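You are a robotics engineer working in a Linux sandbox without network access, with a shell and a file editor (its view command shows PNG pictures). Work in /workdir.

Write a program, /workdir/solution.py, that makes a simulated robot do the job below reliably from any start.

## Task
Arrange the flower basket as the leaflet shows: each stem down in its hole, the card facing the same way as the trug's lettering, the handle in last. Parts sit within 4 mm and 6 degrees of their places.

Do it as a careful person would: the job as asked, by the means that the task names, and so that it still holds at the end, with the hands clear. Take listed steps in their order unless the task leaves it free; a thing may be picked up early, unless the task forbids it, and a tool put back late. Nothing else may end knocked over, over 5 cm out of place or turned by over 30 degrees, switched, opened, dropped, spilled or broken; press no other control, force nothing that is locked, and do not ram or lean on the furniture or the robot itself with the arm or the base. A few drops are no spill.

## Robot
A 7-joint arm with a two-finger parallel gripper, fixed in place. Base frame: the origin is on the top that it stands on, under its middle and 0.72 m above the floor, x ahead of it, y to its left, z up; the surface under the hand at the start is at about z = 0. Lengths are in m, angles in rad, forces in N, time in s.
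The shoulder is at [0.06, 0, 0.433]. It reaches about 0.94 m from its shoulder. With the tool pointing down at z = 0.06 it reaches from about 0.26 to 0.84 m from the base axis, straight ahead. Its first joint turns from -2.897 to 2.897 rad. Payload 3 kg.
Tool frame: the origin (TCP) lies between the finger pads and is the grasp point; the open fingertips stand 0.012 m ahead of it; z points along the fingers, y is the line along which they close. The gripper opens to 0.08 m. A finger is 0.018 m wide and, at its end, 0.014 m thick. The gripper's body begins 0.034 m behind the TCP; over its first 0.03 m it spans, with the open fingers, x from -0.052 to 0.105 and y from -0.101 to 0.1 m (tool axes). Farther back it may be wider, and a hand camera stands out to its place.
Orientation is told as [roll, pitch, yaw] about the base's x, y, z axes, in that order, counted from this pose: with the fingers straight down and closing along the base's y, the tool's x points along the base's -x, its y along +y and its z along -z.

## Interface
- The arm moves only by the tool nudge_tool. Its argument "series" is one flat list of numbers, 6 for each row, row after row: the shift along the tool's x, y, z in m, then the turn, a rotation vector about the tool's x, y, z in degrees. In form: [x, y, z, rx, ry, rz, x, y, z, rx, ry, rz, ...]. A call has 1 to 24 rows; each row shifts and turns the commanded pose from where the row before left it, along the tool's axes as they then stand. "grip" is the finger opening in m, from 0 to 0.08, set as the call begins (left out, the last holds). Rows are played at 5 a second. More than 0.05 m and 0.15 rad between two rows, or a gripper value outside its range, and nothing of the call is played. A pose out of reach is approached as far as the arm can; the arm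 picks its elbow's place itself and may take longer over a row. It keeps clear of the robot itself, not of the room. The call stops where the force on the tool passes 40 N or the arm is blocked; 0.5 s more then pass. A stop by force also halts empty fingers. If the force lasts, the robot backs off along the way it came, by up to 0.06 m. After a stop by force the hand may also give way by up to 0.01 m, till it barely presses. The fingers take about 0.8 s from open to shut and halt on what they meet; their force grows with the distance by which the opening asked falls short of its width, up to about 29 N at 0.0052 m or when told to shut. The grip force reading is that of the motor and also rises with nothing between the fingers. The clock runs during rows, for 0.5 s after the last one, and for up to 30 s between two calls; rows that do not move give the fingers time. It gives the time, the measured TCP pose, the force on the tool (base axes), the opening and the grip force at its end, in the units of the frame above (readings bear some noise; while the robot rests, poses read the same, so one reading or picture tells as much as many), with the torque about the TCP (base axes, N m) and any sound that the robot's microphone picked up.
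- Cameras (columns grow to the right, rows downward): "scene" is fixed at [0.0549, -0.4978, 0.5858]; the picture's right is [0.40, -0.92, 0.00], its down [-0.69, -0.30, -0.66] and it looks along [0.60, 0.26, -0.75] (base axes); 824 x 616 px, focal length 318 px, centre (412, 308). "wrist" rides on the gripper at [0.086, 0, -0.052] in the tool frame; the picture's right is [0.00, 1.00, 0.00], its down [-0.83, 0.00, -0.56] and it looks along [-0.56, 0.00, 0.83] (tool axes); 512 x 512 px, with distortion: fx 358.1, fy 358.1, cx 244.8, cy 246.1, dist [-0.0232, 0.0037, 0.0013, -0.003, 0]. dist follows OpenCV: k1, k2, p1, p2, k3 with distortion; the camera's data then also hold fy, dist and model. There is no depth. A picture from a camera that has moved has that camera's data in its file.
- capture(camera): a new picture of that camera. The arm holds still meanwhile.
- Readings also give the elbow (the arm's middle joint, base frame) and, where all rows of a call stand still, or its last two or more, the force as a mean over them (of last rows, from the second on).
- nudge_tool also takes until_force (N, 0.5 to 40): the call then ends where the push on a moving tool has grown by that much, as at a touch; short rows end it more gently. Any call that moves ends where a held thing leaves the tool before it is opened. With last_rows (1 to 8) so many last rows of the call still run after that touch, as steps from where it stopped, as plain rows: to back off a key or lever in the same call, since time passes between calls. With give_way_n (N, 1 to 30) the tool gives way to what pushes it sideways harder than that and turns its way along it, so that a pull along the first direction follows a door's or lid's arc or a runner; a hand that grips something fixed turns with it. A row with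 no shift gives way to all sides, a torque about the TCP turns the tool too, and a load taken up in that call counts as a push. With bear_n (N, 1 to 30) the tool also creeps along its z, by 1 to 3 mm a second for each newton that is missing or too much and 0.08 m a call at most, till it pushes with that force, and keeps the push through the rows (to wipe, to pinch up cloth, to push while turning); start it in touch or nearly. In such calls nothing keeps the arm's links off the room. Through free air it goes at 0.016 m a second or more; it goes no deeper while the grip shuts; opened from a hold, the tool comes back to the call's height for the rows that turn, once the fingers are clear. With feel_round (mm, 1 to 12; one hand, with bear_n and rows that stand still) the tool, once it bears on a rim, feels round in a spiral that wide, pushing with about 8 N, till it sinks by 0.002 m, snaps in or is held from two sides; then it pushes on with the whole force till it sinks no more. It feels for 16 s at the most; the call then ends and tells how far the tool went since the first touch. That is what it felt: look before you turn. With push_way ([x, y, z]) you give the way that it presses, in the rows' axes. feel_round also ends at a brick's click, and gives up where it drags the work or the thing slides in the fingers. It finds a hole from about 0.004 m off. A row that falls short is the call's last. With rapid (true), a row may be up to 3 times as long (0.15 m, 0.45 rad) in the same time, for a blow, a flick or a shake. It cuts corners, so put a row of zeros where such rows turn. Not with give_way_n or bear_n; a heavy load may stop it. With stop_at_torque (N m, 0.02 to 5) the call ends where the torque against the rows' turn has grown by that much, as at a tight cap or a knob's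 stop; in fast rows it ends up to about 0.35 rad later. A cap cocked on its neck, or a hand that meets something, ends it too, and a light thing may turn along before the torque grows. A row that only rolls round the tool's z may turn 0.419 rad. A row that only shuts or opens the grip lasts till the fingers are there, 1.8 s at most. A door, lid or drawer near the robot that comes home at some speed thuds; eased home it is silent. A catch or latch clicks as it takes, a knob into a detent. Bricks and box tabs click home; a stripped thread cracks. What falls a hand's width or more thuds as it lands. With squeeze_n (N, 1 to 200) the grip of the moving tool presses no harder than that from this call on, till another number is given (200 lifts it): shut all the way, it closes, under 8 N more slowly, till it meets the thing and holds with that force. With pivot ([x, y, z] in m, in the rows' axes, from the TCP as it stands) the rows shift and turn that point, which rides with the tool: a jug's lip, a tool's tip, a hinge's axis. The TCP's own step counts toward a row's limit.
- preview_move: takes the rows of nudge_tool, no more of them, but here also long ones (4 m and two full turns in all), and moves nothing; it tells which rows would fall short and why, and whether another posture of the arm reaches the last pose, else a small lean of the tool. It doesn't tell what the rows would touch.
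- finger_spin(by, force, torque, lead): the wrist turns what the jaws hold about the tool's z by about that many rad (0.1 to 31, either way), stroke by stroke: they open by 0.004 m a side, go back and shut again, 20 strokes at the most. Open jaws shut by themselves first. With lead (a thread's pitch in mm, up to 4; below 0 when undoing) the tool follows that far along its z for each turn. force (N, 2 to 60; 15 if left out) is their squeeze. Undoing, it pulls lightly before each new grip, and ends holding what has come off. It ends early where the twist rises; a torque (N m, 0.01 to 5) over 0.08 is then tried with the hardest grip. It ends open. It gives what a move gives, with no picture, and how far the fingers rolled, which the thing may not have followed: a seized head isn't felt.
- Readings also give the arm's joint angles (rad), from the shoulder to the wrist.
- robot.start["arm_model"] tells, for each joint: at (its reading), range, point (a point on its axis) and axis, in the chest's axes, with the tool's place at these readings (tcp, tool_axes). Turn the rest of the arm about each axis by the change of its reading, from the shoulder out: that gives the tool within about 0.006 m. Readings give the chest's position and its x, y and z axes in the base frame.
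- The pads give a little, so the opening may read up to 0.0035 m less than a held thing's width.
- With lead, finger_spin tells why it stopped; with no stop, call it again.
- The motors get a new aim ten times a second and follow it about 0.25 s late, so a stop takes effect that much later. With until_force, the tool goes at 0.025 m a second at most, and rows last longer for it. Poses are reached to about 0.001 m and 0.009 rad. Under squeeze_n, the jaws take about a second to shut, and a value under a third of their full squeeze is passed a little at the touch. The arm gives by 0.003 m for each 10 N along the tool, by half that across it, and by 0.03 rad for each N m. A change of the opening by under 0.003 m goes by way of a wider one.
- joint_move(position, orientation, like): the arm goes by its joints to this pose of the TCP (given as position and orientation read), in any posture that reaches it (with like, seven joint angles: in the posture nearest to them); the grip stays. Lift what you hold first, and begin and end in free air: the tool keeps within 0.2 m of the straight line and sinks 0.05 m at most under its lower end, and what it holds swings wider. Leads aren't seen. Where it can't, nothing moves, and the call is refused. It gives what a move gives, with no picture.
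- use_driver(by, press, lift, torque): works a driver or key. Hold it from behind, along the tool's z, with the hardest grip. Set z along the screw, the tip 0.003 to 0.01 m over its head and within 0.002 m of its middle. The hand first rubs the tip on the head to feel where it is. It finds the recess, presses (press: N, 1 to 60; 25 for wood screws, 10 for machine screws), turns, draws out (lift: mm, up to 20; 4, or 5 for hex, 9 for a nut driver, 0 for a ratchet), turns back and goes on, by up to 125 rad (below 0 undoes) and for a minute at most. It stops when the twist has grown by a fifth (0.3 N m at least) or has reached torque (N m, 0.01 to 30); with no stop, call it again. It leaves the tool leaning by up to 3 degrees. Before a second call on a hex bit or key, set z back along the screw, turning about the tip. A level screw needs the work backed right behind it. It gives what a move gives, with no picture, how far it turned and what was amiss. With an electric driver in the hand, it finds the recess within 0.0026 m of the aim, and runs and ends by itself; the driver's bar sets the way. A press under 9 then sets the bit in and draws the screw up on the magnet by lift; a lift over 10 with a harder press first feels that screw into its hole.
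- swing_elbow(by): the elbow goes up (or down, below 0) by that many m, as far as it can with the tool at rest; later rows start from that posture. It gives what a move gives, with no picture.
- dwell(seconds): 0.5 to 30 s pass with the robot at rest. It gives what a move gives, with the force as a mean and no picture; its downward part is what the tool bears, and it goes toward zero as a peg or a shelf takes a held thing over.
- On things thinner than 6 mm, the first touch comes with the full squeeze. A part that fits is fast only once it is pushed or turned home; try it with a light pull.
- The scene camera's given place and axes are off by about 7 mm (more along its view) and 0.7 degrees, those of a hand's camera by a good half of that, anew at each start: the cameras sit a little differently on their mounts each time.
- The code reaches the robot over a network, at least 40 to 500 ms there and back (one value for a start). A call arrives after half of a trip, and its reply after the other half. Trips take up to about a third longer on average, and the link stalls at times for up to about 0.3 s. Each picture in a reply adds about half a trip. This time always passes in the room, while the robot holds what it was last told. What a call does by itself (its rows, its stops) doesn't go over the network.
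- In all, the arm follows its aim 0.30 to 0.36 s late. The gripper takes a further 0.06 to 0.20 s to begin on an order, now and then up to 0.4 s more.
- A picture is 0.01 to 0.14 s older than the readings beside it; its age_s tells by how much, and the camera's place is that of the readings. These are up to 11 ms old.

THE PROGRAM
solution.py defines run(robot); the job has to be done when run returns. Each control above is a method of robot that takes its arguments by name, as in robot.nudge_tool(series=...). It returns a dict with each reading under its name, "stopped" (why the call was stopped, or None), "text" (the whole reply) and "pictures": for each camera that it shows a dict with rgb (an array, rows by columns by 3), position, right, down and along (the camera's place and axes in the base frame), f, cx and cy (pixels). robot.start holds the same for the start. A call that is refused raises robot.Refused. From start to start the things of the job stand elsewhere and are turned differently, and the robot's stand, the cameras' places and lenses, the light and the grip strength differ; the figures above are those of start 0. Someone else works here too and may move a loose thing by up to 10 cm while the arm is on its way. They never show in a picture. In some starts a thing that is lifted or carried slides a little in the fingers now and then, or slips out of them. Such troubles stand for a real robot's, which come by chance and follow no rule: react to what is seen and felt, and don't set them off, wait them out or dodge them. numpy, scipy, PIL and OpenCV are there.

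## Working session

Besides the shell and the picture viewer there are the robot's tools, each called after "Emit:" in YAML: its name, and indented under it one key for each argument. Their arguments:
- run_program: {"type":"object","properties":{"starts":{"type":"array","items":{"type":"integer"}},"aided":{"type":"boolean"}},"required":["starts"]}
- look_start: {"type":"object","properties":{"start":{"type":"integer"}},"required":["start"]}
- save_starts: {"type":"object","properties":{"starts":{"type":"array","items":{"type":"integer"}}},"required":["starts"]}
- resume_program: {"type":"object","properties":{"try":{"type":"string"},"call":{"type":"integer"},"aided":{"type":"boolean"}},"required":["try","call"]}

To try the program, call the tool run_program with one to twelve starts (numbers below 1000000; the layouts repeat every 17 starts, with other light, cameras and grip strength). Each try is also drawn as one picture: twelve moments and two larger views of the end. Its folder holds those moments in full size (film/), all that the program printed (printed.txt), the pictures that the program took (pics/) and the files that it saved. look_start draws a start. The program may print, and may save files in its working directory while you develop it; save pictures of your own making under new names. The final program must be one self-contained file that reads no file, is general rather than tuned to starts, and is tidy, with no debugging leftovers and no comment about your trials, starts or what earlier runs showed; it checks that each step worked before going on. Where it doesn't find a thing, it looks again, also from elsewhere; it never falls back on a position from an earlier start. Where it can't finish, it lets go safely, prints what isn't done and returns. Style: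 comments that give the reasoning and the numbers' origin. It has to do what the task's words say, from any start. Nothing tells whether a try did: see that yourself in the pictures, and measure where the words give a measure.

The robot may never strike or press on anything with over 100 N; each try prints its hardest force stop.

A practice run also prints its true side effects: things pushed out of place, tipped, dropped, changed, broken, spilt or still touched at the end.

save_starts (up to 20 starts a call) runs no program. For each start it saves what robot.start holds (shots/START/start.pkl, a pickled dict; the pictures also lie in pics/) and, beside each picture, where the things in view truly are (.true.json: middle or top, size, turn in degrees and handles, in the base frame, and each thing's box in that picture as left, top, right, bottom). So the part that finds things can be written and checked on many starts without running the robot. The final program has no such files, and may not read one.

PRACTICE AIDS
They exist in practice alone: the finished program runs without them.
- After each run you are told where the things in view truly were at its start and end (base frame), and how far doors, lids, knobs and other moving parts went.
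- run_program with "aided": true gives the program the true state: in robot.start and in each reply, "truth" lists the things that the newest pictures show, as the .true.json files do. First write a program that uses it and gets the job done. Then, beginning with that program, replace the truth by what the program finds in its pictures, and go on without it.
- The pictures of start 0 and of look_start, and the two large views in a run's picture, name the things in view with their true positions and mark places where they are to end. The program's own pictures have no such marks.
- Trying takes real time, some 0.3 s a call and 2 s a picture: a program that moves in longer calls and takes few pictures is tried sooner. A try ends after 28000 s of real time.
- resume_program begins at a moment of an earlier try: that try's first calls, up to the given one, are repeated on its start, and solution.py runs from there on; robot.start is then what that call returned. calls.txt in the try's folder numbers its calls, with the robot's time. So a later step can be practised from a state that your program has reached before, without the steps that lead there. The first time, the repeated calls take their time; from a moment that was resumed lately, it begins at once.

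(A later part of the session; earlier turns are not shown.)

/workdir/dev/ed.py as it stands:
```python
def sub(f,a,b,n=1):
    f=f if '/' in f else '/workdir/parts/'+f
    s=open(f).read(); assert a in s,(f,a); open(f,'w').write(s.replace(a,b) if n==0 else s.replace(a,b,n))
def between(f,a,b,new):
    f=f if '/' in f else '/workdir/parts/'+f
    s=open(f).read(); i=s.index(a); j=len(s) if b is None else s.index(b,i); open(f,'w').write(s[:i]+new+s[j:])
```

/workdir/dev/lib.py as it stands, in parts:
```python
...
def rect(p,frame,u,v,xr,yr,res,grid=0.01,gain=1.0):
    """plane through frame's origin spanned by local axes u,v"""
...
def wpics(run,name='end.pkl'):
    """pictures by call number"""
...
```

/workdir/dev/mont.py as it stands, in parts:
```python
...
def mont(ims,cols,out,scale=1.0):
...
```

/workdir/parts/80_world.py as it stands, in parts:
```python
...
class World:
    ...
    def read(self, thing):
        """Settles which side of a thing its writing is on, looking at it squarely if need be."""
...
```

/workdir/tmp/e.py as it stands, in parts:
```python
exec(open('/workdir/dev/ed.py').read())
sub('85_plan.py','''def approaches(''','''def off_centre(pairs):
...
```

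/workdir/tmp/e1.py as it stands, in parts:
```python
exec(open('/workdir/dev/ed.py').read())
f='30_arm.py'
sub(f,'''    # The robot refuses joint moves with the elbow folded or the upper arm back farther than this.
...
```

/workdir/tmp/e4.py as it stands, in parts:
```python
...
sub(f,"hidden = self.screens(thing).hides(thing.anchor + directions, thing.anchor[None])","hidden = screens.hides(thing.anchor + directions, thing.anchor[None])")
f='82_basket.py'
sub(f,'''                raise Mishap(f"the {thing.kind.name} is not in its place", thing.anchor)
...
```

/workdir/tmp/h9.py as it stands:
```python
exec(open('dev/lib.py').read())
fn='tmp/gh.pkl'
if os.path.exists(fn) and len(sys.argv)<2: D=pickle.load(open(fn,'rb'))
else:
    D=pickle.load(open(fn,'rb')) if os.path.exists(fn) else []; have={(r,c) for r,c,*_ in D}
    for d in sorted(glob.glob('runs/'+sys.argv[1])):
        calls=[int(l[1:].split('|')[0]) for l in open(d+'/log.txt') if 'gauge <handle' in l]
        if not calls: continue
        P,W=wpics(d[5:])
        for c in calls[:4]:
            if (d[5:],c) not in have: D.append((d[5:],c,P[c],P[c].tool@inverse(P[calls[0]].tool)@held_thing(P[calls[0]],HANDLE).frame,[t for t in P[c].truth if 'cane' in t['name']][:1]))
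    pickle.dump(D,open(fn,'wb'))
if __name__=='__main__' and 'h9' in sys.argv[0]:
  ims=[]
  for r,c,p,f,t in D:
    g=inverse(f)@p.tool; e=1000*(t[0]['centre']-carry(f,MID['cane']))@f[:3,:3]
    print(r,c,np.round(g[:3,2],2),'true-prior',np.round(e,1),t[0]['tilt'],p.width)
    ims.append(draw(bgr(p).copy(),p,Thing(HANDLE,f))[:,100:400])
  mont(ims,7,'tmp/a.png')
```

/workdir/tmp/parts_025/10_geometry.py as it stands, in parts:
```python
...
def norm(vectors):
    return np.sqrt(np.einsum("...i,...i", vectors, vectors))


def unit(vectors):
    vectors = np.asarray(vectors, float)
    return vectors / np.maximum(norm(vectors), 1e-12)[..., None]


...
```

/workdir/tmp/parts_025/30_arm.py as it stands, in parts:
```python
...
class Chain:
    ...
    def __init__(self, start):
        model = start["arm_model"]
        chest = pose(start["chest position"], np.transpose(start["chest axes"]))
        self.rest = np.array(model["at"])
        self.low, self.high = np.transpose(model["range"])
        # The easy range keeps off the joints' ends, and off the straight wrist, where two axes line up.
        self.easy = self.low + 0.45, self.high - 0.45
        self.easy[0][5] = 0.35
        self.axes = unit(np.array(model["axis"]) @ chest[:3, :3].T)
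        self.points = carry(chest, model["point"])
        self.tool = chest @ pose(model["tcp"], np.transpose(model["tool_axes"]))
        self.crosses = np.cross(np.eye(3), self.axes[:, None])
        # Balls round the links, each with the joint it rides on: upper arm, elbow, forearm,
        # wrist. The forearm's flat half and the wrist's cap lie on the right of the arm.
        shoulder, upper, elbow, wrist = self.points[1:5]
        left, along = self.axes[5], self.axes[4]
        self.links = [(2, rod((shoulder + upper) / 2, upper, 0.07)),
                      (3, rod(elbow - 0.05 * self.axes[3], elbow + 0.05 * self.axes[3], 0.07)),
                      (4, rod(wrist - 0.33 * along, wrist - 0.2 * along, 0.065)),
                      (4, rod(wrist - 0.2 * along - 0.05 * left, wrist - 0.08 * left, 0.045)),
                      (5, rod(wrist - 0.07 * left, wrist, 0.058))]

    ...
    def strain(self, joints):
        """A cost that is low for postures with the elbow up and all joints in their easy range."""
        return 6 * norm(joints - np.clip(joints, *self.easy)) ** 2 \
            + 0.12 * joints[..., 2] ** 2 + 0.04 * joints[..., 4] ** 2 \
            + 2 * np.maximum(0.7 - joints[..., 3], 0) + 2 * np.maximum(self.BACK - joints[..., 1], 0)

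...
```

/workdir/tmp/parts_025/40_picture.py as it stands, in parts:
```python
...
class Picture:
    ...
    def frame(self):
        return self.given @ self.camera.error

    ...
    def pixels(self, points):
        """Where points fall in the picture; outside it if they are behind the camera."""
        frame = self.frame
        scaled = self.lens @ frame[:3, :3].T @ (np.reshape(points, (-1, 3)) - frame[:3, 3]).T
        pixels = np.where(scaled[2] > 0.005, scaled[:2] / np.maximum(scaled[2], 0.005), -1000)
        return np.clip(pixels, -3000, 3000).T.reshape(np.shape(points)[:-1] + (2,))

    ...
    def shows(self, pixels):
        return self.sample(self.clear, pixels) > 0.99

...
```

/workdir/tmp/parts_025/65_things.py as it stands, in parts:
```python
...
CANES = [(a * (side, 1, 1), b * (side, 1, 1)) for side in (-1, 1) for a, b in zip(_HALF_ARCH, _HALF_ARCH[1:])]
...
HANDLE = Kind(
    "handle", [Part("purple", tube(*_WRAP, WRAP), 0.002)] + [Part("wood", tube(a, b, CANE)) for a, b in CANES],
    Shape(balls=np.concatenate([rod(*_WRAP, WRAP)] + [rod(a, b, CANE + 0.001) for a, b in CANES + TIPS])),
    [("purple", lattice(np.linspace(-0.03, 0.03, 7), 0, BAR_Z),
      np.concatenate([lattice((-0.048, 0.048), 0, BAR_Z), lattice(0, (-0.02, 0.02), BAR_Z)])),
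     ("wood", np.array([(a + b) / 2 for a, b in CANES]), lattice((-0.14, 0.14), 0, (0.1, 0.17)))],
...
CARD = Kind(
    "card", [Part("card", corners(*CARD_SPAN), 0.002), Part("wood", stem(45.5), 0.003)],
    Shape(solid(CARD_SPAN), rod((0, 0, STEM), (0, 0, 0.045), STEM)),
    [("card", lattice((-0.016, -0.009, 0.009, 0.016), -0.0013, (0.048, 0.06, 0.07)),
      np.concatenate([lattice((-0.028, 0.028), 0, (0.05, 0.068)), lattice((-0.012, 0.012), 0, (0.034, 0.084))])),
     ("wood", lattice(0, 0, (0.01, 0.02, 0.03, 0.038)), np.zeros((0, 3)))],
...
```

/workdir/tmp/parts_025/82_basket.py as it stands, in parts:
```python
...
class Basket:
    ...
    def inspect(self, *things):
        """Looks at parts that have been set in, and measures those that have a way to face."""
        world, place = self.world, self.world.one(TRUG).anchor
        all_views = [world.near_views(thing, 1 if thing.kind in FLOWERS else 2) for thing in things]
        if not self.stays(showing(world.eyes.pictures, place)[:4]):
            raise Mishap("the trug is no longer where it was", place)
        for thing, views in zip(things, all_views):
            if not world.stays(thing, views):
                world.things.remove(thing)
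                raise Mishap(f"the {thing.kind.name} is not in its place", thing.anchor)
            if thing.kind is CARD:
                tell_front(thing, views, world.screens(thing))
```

View /workdir/tmp/a.png

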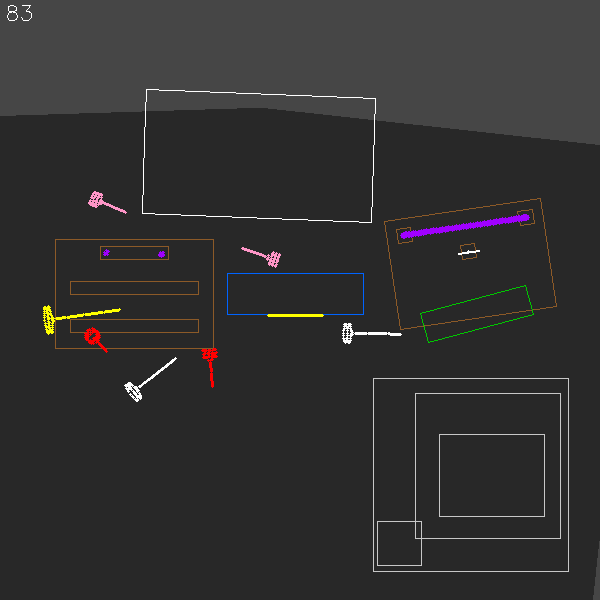

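```bash
cd /workdir; export OMP_NUM_THREADS=1; python3 - <<'E'
exec(open('/workdir/dev/ed.py').read())
sub('30_arm.py','''        self.easy[0][5] = 0.35
''','''        self.easy[0][5] = 0.35
        self.low[3] = 0.5  # the arm is at full stretch with the elbow at 0.47 rad; past that it would stick
''')
sub('30_arm.py','2 * np.maximum(0.7 - joints[..., 3], 0)','4 * np.maximum(0.75 - joints[..., 3], 0)')
E
(timeout 550 python3 -W ignore dev/t_dry.py 83 2>&1 | cut -c1-200 | tail); python3 -W ignore tmp/h9.py
```

```text
Trying again: the card is out of the hand's reach.
  [850|113] MISHAP the card is out of the hand's reach
Traceback (most recent call last):
  File "/workdir/dev/t_dry.py", line 43, in <module>
    try: job.build()
         ~~~~~~~~~^^
  File "/workdir/parts/95_job.py", line 192, in build
    raise Trouble("a step failed too often")
Trouble: a step failed too often
END 83 undone 1 t 855 cpu 113 calls 348 pics 101
025_start73 541 [ 0.   -0.71 -0.71] true-prior [-0.2  0.2  0.3] 0 0.0129
025_start75 536 [-0.26 -0.   -0.97] true-prior [-0.6  0.5 -0. ] 0 0.0131
025_start76 541 [-0.26  0.   -0.97] true-prior [-5.3  0.1 -0. ] 4 0.013
025_start78 479 [ 0.26 -0.   -0.97] true-prior [0.3 0.1 0.5] 0 0.0131
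025_start78 484 [ 0.26 -0.   -0.97] true-prior [0.  0.1 0. ] 3 0.0131
025_start79 500 [-0.26 -0.   -0.97] true-prior [-0.6 -0.1 -0.3] 0 0.0128
025_start80 501 [ 0.   -0.71 -0.71] true-prior [-0.4  0.2 -0.5] 1 0.0129
025_start80 519 [ 0.   -0.71 -0.71] true-prior [-0.7  0.1 -0.1] 1 0.0129
025_start81 536 [ 0.26 -0.   -0.97] true-prior [0.1 0.7 0. ] 0 0.0132
025_start81 550 [ 0.26 -0.   -0.97] true-prior [-13.6  -5.4   1.2] 3 0.0134
025_start81 571 [ 0.26 -0.   -0.97] true-prior [-16.   -4.    1.5] 3 0.0132
025_start81 617 [ 0.26 -0.   -0.97] true-prior [-18.5  -3.1   2.2] 2 0.0133
025_start82 441 [-0.26  0.   -0.97] true-prior [-8.3 -0.3 -1.5] 6 0.013
025_start82 484 [-0.26  0.   -0.97] true-prior [-5.7 -0.4 -1.3] 1 0.013
025_start84 552 [-0.5  -0.   -0.87] true-prior [0.2 0.1 0.4] 1 0.013
```

View /workdir/tmp/a.png

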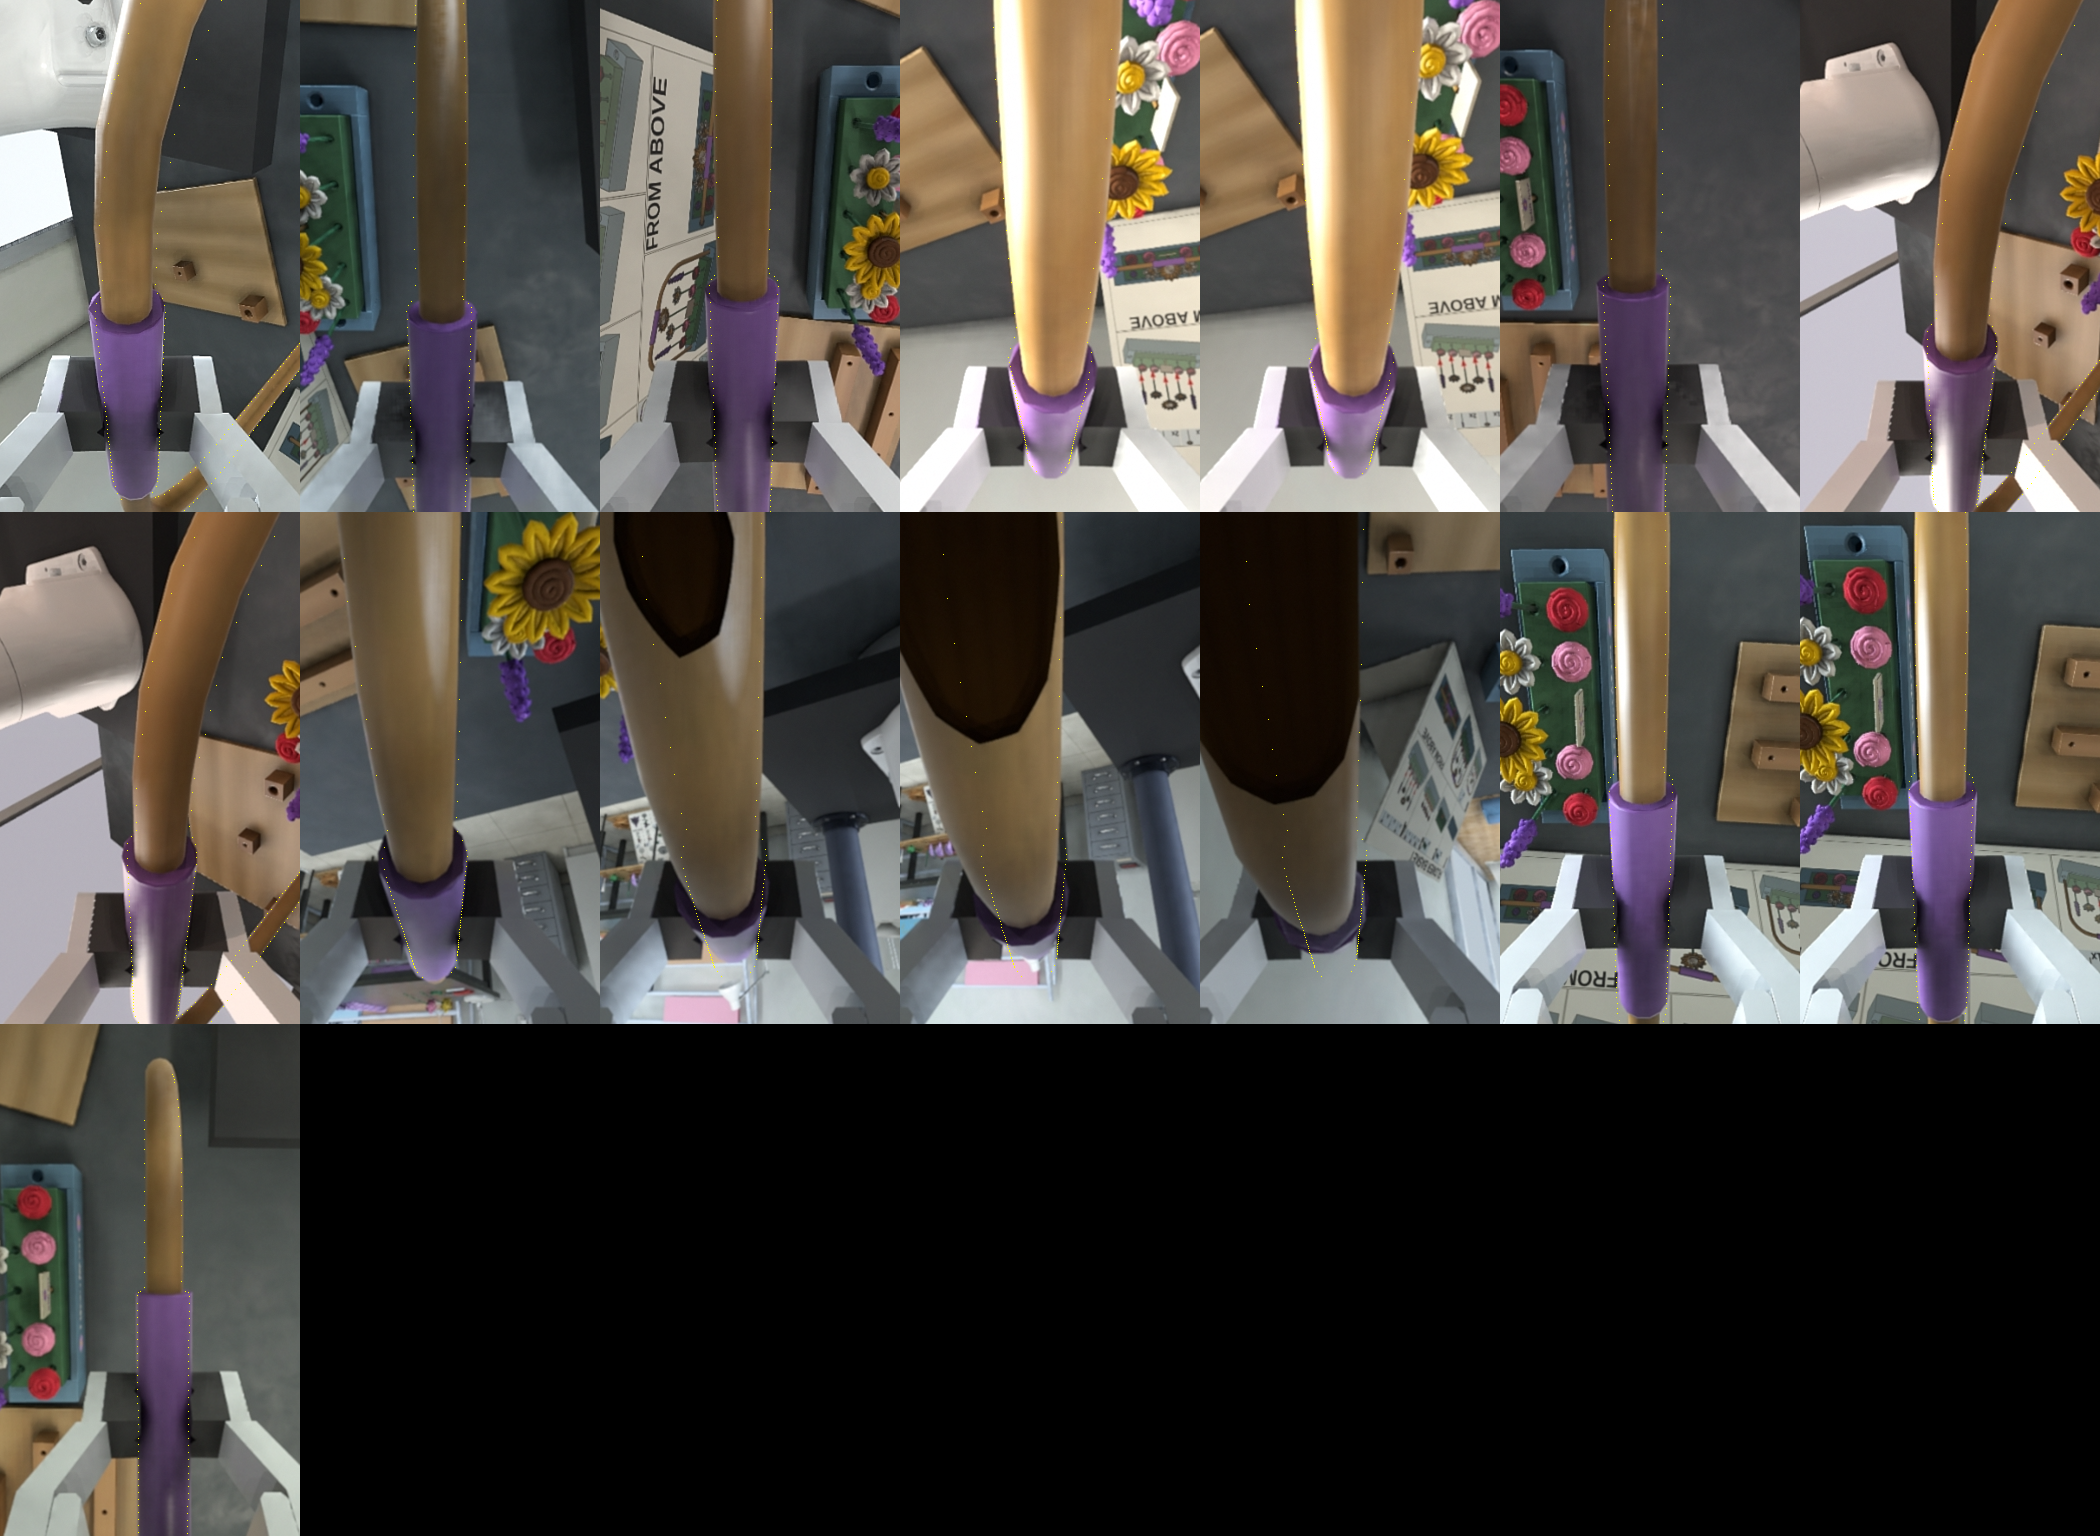

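```bash
cd /workdir; export OMP_NUM_THREADS=1; python3 - <<'E'
exec(open('/workdir/dev/ed.py').read())
sub('82_basket.py','''            if thing.kind is CARD:
                tell_front''','''            if thing.kind is CARD and len(things) == 1:  # later the flowers hide its print
                tell_front''')
E
cat > tmp/k1.py <<'E'
exec(open('dev/lib.py').read())
ims=[]
for run in ('025_start84','025_start82','025_start78','025_start73'):
    P,W=wpics(run); th=[t for t in W['things'] if t.kind is HANDLE][0]
    ps=[p for p in list(P.values())[-8:] if not p.held and p.shows(p.pixels(th.points)).mean()>0.9]
    p=max(ps,key=lambda p:abs(unit(p.eye-th.anchor)@th.frame[:3,1]))
    im=rect(p,th.frame,(1,0,0),(0,0,1),(-0.13,0.13),(0.11,0.215),0.0003,gain=1.3)
    for a,b in CANES:
        for q in (a,b): cv2.circle(im,(int(round((q[0]+.13)/.0003)),int(round((.215-q[2])/.0003))),2,(0,0,255),-1)
    ims.append(im); print(unit(p.eye-th.anchor)@th.frame[:3,:3],norm(p.eye-th.anchor))
mont(ims,2,'tmp/a.png')
E
python3 -W ignore tmp/k1.py
```

```text
Traceback (most recent call last):
  File "/workdir/tmp/k1.py", line 6, in <module>
    p=max(ps,key=lambda p:abs(unit(p.eye-th.anchor)@th.frame[:3,1]))
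ValueError: max() iterable argument is empty
```

View /workdir/tmp/a.png

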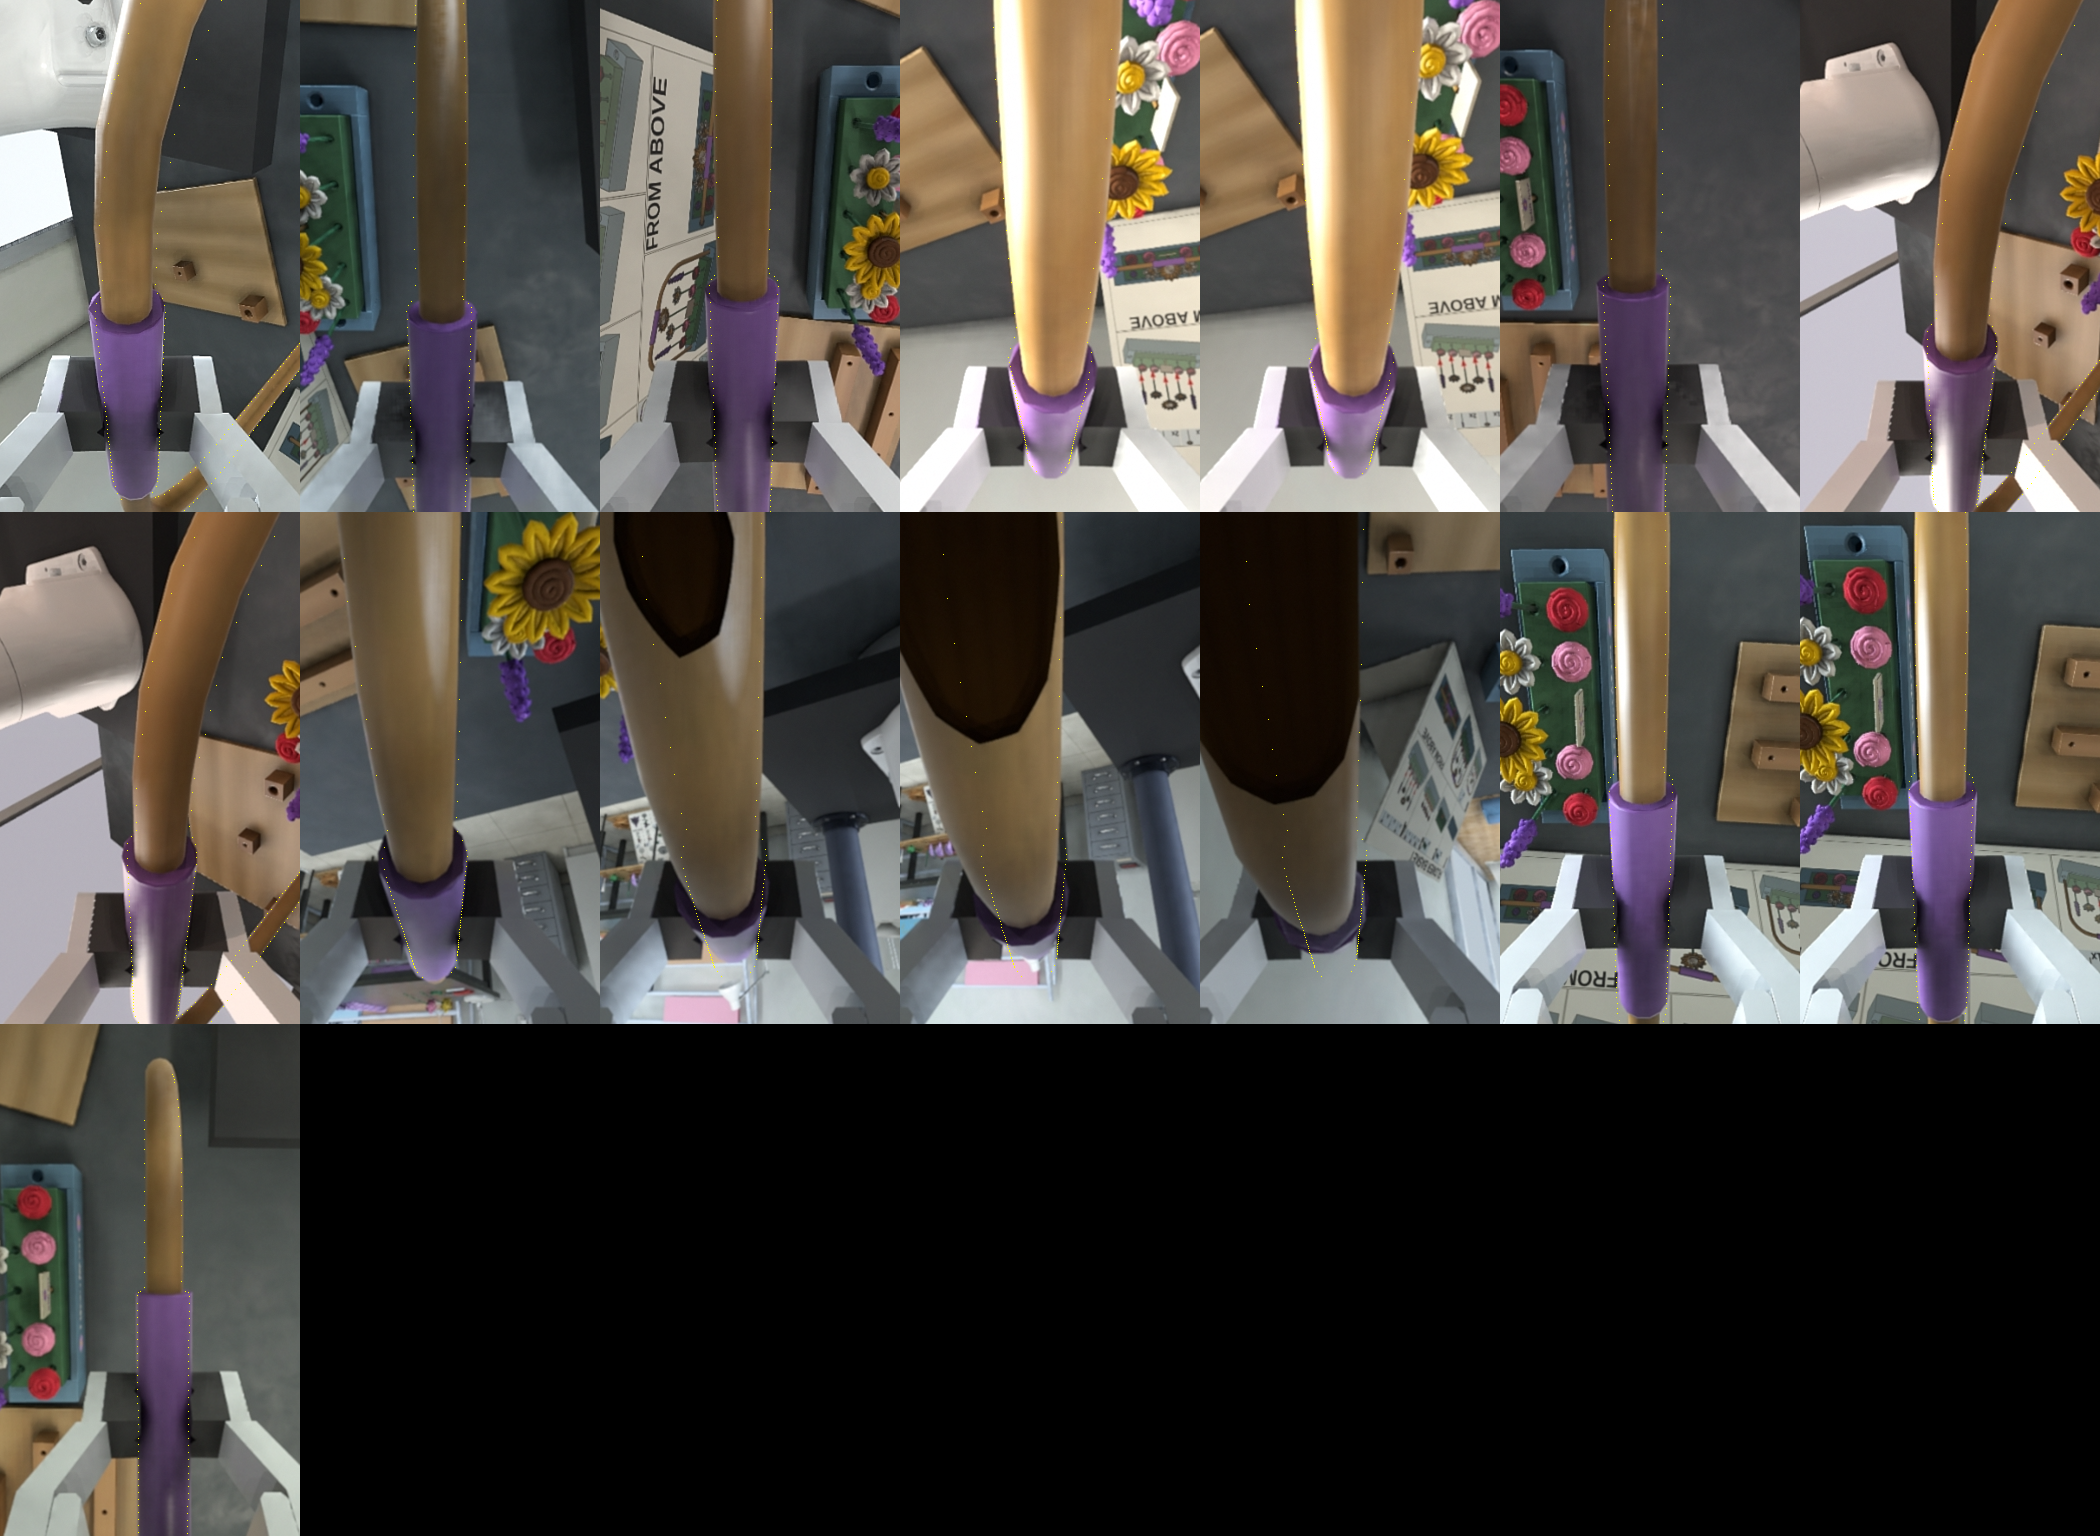

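```bash
cd /workdir; export OMP_NUM_THREADS=1; rm tmp/a.png; sed -i 's/mean()>0.9\]/mean()>0.75]\n    if not ps: continue/' tmp/k1.py; python3 -W ignore tmp/k1.py
```

```text
[-0.0065 -0.973   0.2306] 0.23930071742817033
[ 0.1997 -0.9415  0.2715] 0.2249571678088216
[-0.2285  0.9454  0.2323] 0.2252870261997215
[-0.1013  0.9537  0.2831] 0.2239878657557997
```

View /workdir/tmp/a.png

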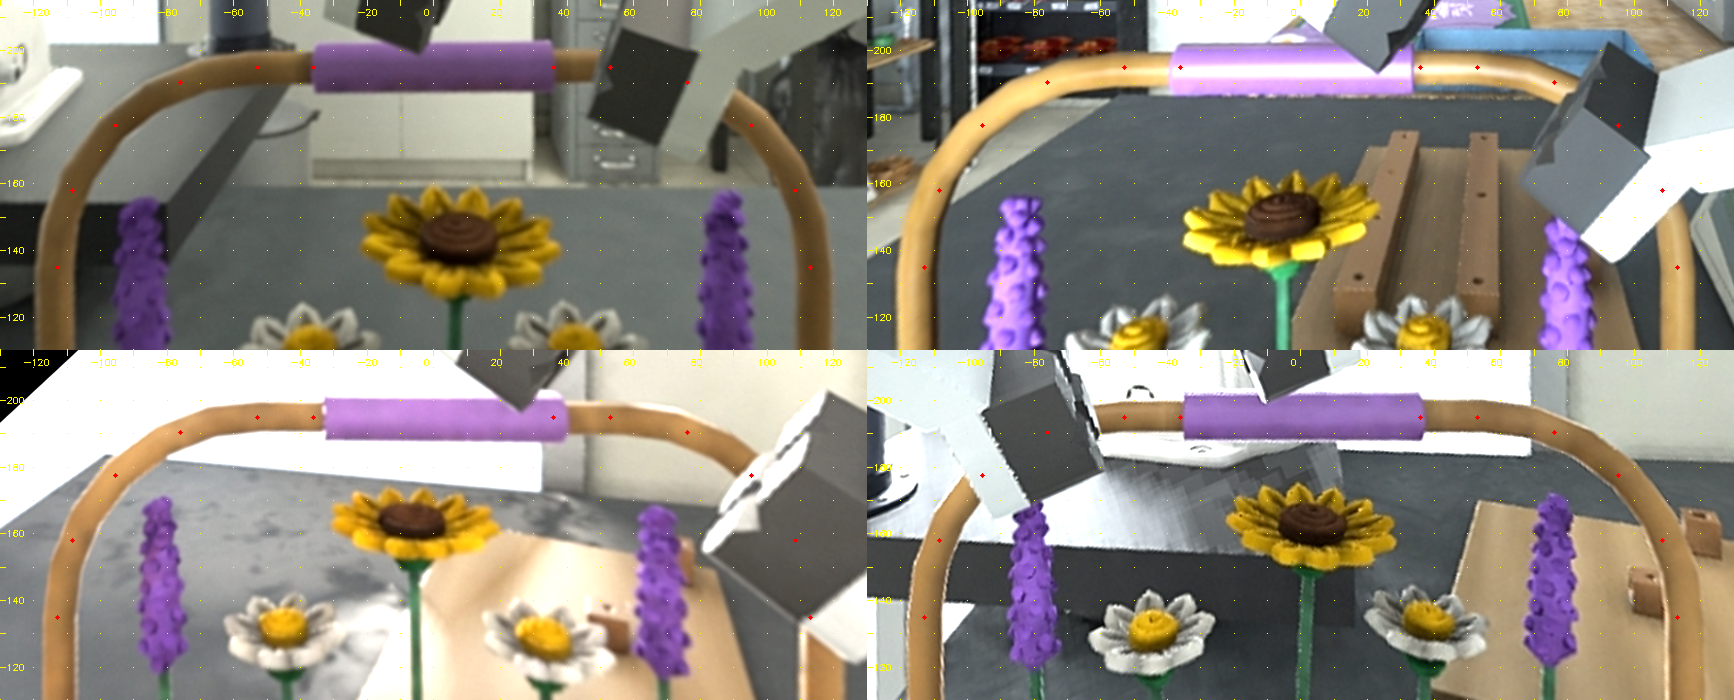

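```bash
cd /workdir; for k in 78 82 84 73; do grep -h "stays <handle\|FINAL <handle\|FINAL <trug" runs/025_start$k/log.txt | tail -4 | sed -E 's/ +/ /g' | cut -c1-260; done; cat dev/acc.py; python3 -W ignore dev/acc.py 025; cat parts/60_look.py
```

```text
[516|1056|109] stays <handle [0.505 0.268 0.123] z[ 0.02 -0.01 1. ] err[ 0. -0.8 -0.1] dtilt0 dyaw-0.3> <handle [0.506 0.268 0.123] z[ 0.02 -0.01 1. ] err[ 0.6 -1.2 -0.2] dtilt1 dyaw-0.7> 2 0.61 0.972 0.00175
[517|1059|109] FINAL <trug [0.503 0.269 0.025] z[-0. -0. 1.] err[0.7 0.1 0. ] dtilt0 dyaw0.2>
[517|1059|109] FINAL <handle board [0.783 0.353 0.018] z[0. 0. 1.] err[-0. 0. -0.] dtilt0 dyaw-0.3>
[517|1059|109] FINAL <handle [0.506 0.268 0.123] z[ 0.02 -0.01 1. ] err[ 0.6 -1.2 -0.2] dtilt1 dyaw-0.7>
[514|992|96] stays <handle [ 0.361 -0.017 0.123] z[0. 0.01 1. ] err[0.3 1.8 0.1] dtilt1 dyaw0.2> <handle [ 0.362 -0.018 0.123] z[0.01 0. 1. ] err[ 1.2 1. -0.2] dtilt0 dyaw-0.2> 2 0.581 0.974 0.00246
[515|995|96] FINAL <trug [ 0.362 -0.019 0.025] z[-0. -0. 1.] err[-0. 0.4 0. ] dtilt0 dyaw-0.2>
[515|995|96] FINAL <handle board [ 0.246 -0.3 0.018] z[ 0. -0. 1.] err[-0.3 0.4 -0. ] dtilt0 dyaw0.1>
[515|995|96] FINAL <handle [ 0.362 -0.018 0.123] z[0.01 0. 1. ] err[ 1.2 1. -0.2] dtilt0 dyaw-0.2>
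[583|1130|111] stays <handle [0.312 0.357 0.123] z[-0.03 0. 1. ] err[-1. -0.1 -0. ] dtilt-0 dyaw-179.6> <handle [0.312 0.357 0.123] z[-0.03 0. 1. ] err[-1.1 0.1 -0.2] dtilt-0 dyaw-179.5> 2 0.661 0.992 0.000499
[584|1132|111] FINAL <trug [0.314 0.357 0.025] z[-0. -0. 1.] err[-1.6 -0.1 0. ] dtilt0 dyaw0.7>
[584|1132|111] FINAL <handle board [0.349 0.012 0.018] z[ 0. -0. 1.] err[-1.1 -0.1 -0. ] dtilt0 dyaw0.3>
[584|1132|111] FINAL <handle [0.312 0.357 0.123] z[-0.03 0. 1. ] err[-1.1 0.1 -0.2] dtilt-0 dyaw-179.5>
[567|1104|112] stays <handle [0.12 0.366 0.123] z[-0.01 0.01 1. ] err[-1.4 -1.1 -0.1] dtilt1 dyaw-0.0> <handle [0.121 0.366 0.123] z[0. 0.01 1. ] err[-0.2 -0.9 0.3] dtilt1 dyaw-1.2> 2 0.623 0.964 0.00365
[568|1107|112] FINAL <trug [0.12 0.365 0.025] z[-0. -0. 1.] err[ 0.4 -1. 0. ] dtilt0 dyaw-0.4>
[568|1107|112] FINAL <handle board [0.331 0.059 0.018] z[-0. 0. 1.] err[ 0.4 -1.6 -0. ] dtilt0 dyaw0.1>
[568|1107|112] FINAL <handle [0.121 0.366 0.123] z[0. 0.01 1. ] err[-0.2 -0.9 0.3] dtilt1 dyaw-1.2>
import pickle,glob,sys,numpy as np
from collections import defaultdict
D=defaultdict(list)
for d in sorted(glob.glob('/workdir/runs/%s_start*/end.pkl'%sys.argv[1])):
    if 'undone 0' not in open(d[:-7]+'printed.txt').read(): continue
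    T=pickle.load(open(d,'rb'))['truth']
    g=lambda n:[t for t in T if n in t['name']]
    tr=g('trug')[0]; br=g('brick')[0]; a=np.radians(tr['yaw']); R=np.array([[np.cos(a),np.sin(a)],[-np.sin(a),np.cos(a)]])
    for n,c in (('brick',1),('card',1),('red',2),('pink',2),('daisy',2),('sunfl',1),('laven',2),('cane',1)):
        for t in g(n)[:c]:
            o=R@np.subtract(t['centre'],(tr if n in('brick','cane') else br)['centre'])[:2]
            if n not in('brick','cane'): o-=(np.round(o[0]/0.04)*0.04,np.sign(o[1])*0.016)
            D[n].append((1000*np.hypot(*o),t['tilt'],(t['yaw']-tr['yaw']+90)%180-90,1000*t['centre'][2]))
for n,v in D.items():
    v=np.array(v); print(n,len(v),'off',np.round(np.percentile(v[:,0],(10,50,90,100)),1),'tilt',np.bincount(v[:,1].astype(int)),'z',v[:,3].min(),v[:,3].max(),'yaw' , np.abs(v[:,2]).max() if n in('card','cane','brick') else '')
brick 9 off [1.  1.4 2.2 2.2] tilt [9] z 41.0 41.0 yaw 1.0
card 9 off [1.2 1.7 2.2 2.4] tilt [0 1 2 5 1] z 79.0 79.0 yaw 3.0
red 18 off [0.8 1.7 2.2 2.3] tilt [ 2  0  2 10  4] z 78.0 78.0 yaw 
pink 18 off [0.6 1.  1.9 2.6] tilt [3 0 3 7 5] z 78.0 78.0 yaw 
daisy 18 off [1.5 2.2 3.1 3.2] tilt [ 0  1  2 12  3] z 96.0 96.0 yaw 
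sunfl 9 off [2.1 2.8 3.4 3.4] tilt [0 1 0 8] z 113.0 113.0 yaw 
laven 18 off [2.  2.8 3.8 4.1] tilt [ 0  1  3 14] z 114.0 115.0 yaw 
cane 9 off [1.  1.4 3.  3. ] tilt [5 2 2] z 123.0 123.0 yaw 0.0


# ---------------------------------------------------------------------------------------------
# Looking: bringing the hand's camera to where it sees a place.
# ---------------------------------------------------------------------------------------------


class Eyes:
    """Takes pictures, and keeps those of the hand's camera."""

    def __init__(self, robot, arm):
        self.robot, self.arm, self.pictures = robot, arm, []
        self.wrist, self.scene = Camera(), Camera()
        self.held = []  # the convex parts of what the hand holds, in the tool's axes
        self.first = Picture(robot.start["pictures"]["wrist"], Camera())
        self.mount = inverse(arm.tool) @ self.first.given

    def in_view(self, tool, points):
        """The share of some points that the hand's camera would have in view at a pose."""
        moved = carry(self.first.given @ inverse(tool @ self.mount), points)
        return self.first.shows(self.first.pixels(moved)).mean()

    def overview(self):
        return Picture(self.robot.capture(camera="scene")["pictures"]["scene"], self.scene)

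    def shoot(self):
        return Picture(self.robot.capture(camera="wrist")["pictures"]["wrist"], self.wrist)

    def keep(self, picture):
        """Keeps the picture just taken as one of the table: the fingers and what they hold are left out."""
        fingers = [corners(middle - half, middle + half) for middle, half, _ in zip(*hand_boxes(self.arm.width, body=False))]
        for points in fingers + self.held:
            picture.blank(carry(self.arm.tool, points))
        self.pictures.append(picture)
        return picture

    def snap(self):
        return self.keep(self.shoot())

    def look(self, target, directions, costs, distances, obstacles, height):
        """A picture of target from one of the directions, each with its cost, and from one of the
        distances, the first being best; None if the arm gets to none of them."""
        eyes = target + np.multiply.outer(distances, directions).reshape(-1, 3)
        cost = np.add.outer(0.25 * np.arange(len(distances)), costs).ravel()
        along = unit(target - eyes)
        right = unit(np.cross(along, (0.6, 0.8, 0.01)))
        axes = np.stack([right, np.cross(along, right), along], -1)
        rolls = spin(np.arange(12)[:, None] * np.pi / 6 * UP)
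        tools = (pose(eyes[:, None], axes[:, None] @ rolls) @ inverse(self.mount)).reshape(-1, 4, 4)
        # Poses with the fingers pointing down are the easiest on the arm's wrist.
        cost = np.repeat(cost, len(rolls)) + 0.5 * (1 + tools[:, 2, 2]) \
            + 0.05 * gap_between(self.arm.aim, tools)[1]
        return self.snap() if self.arm.go_to_any(tools, cost, obstacles, height) else None
```

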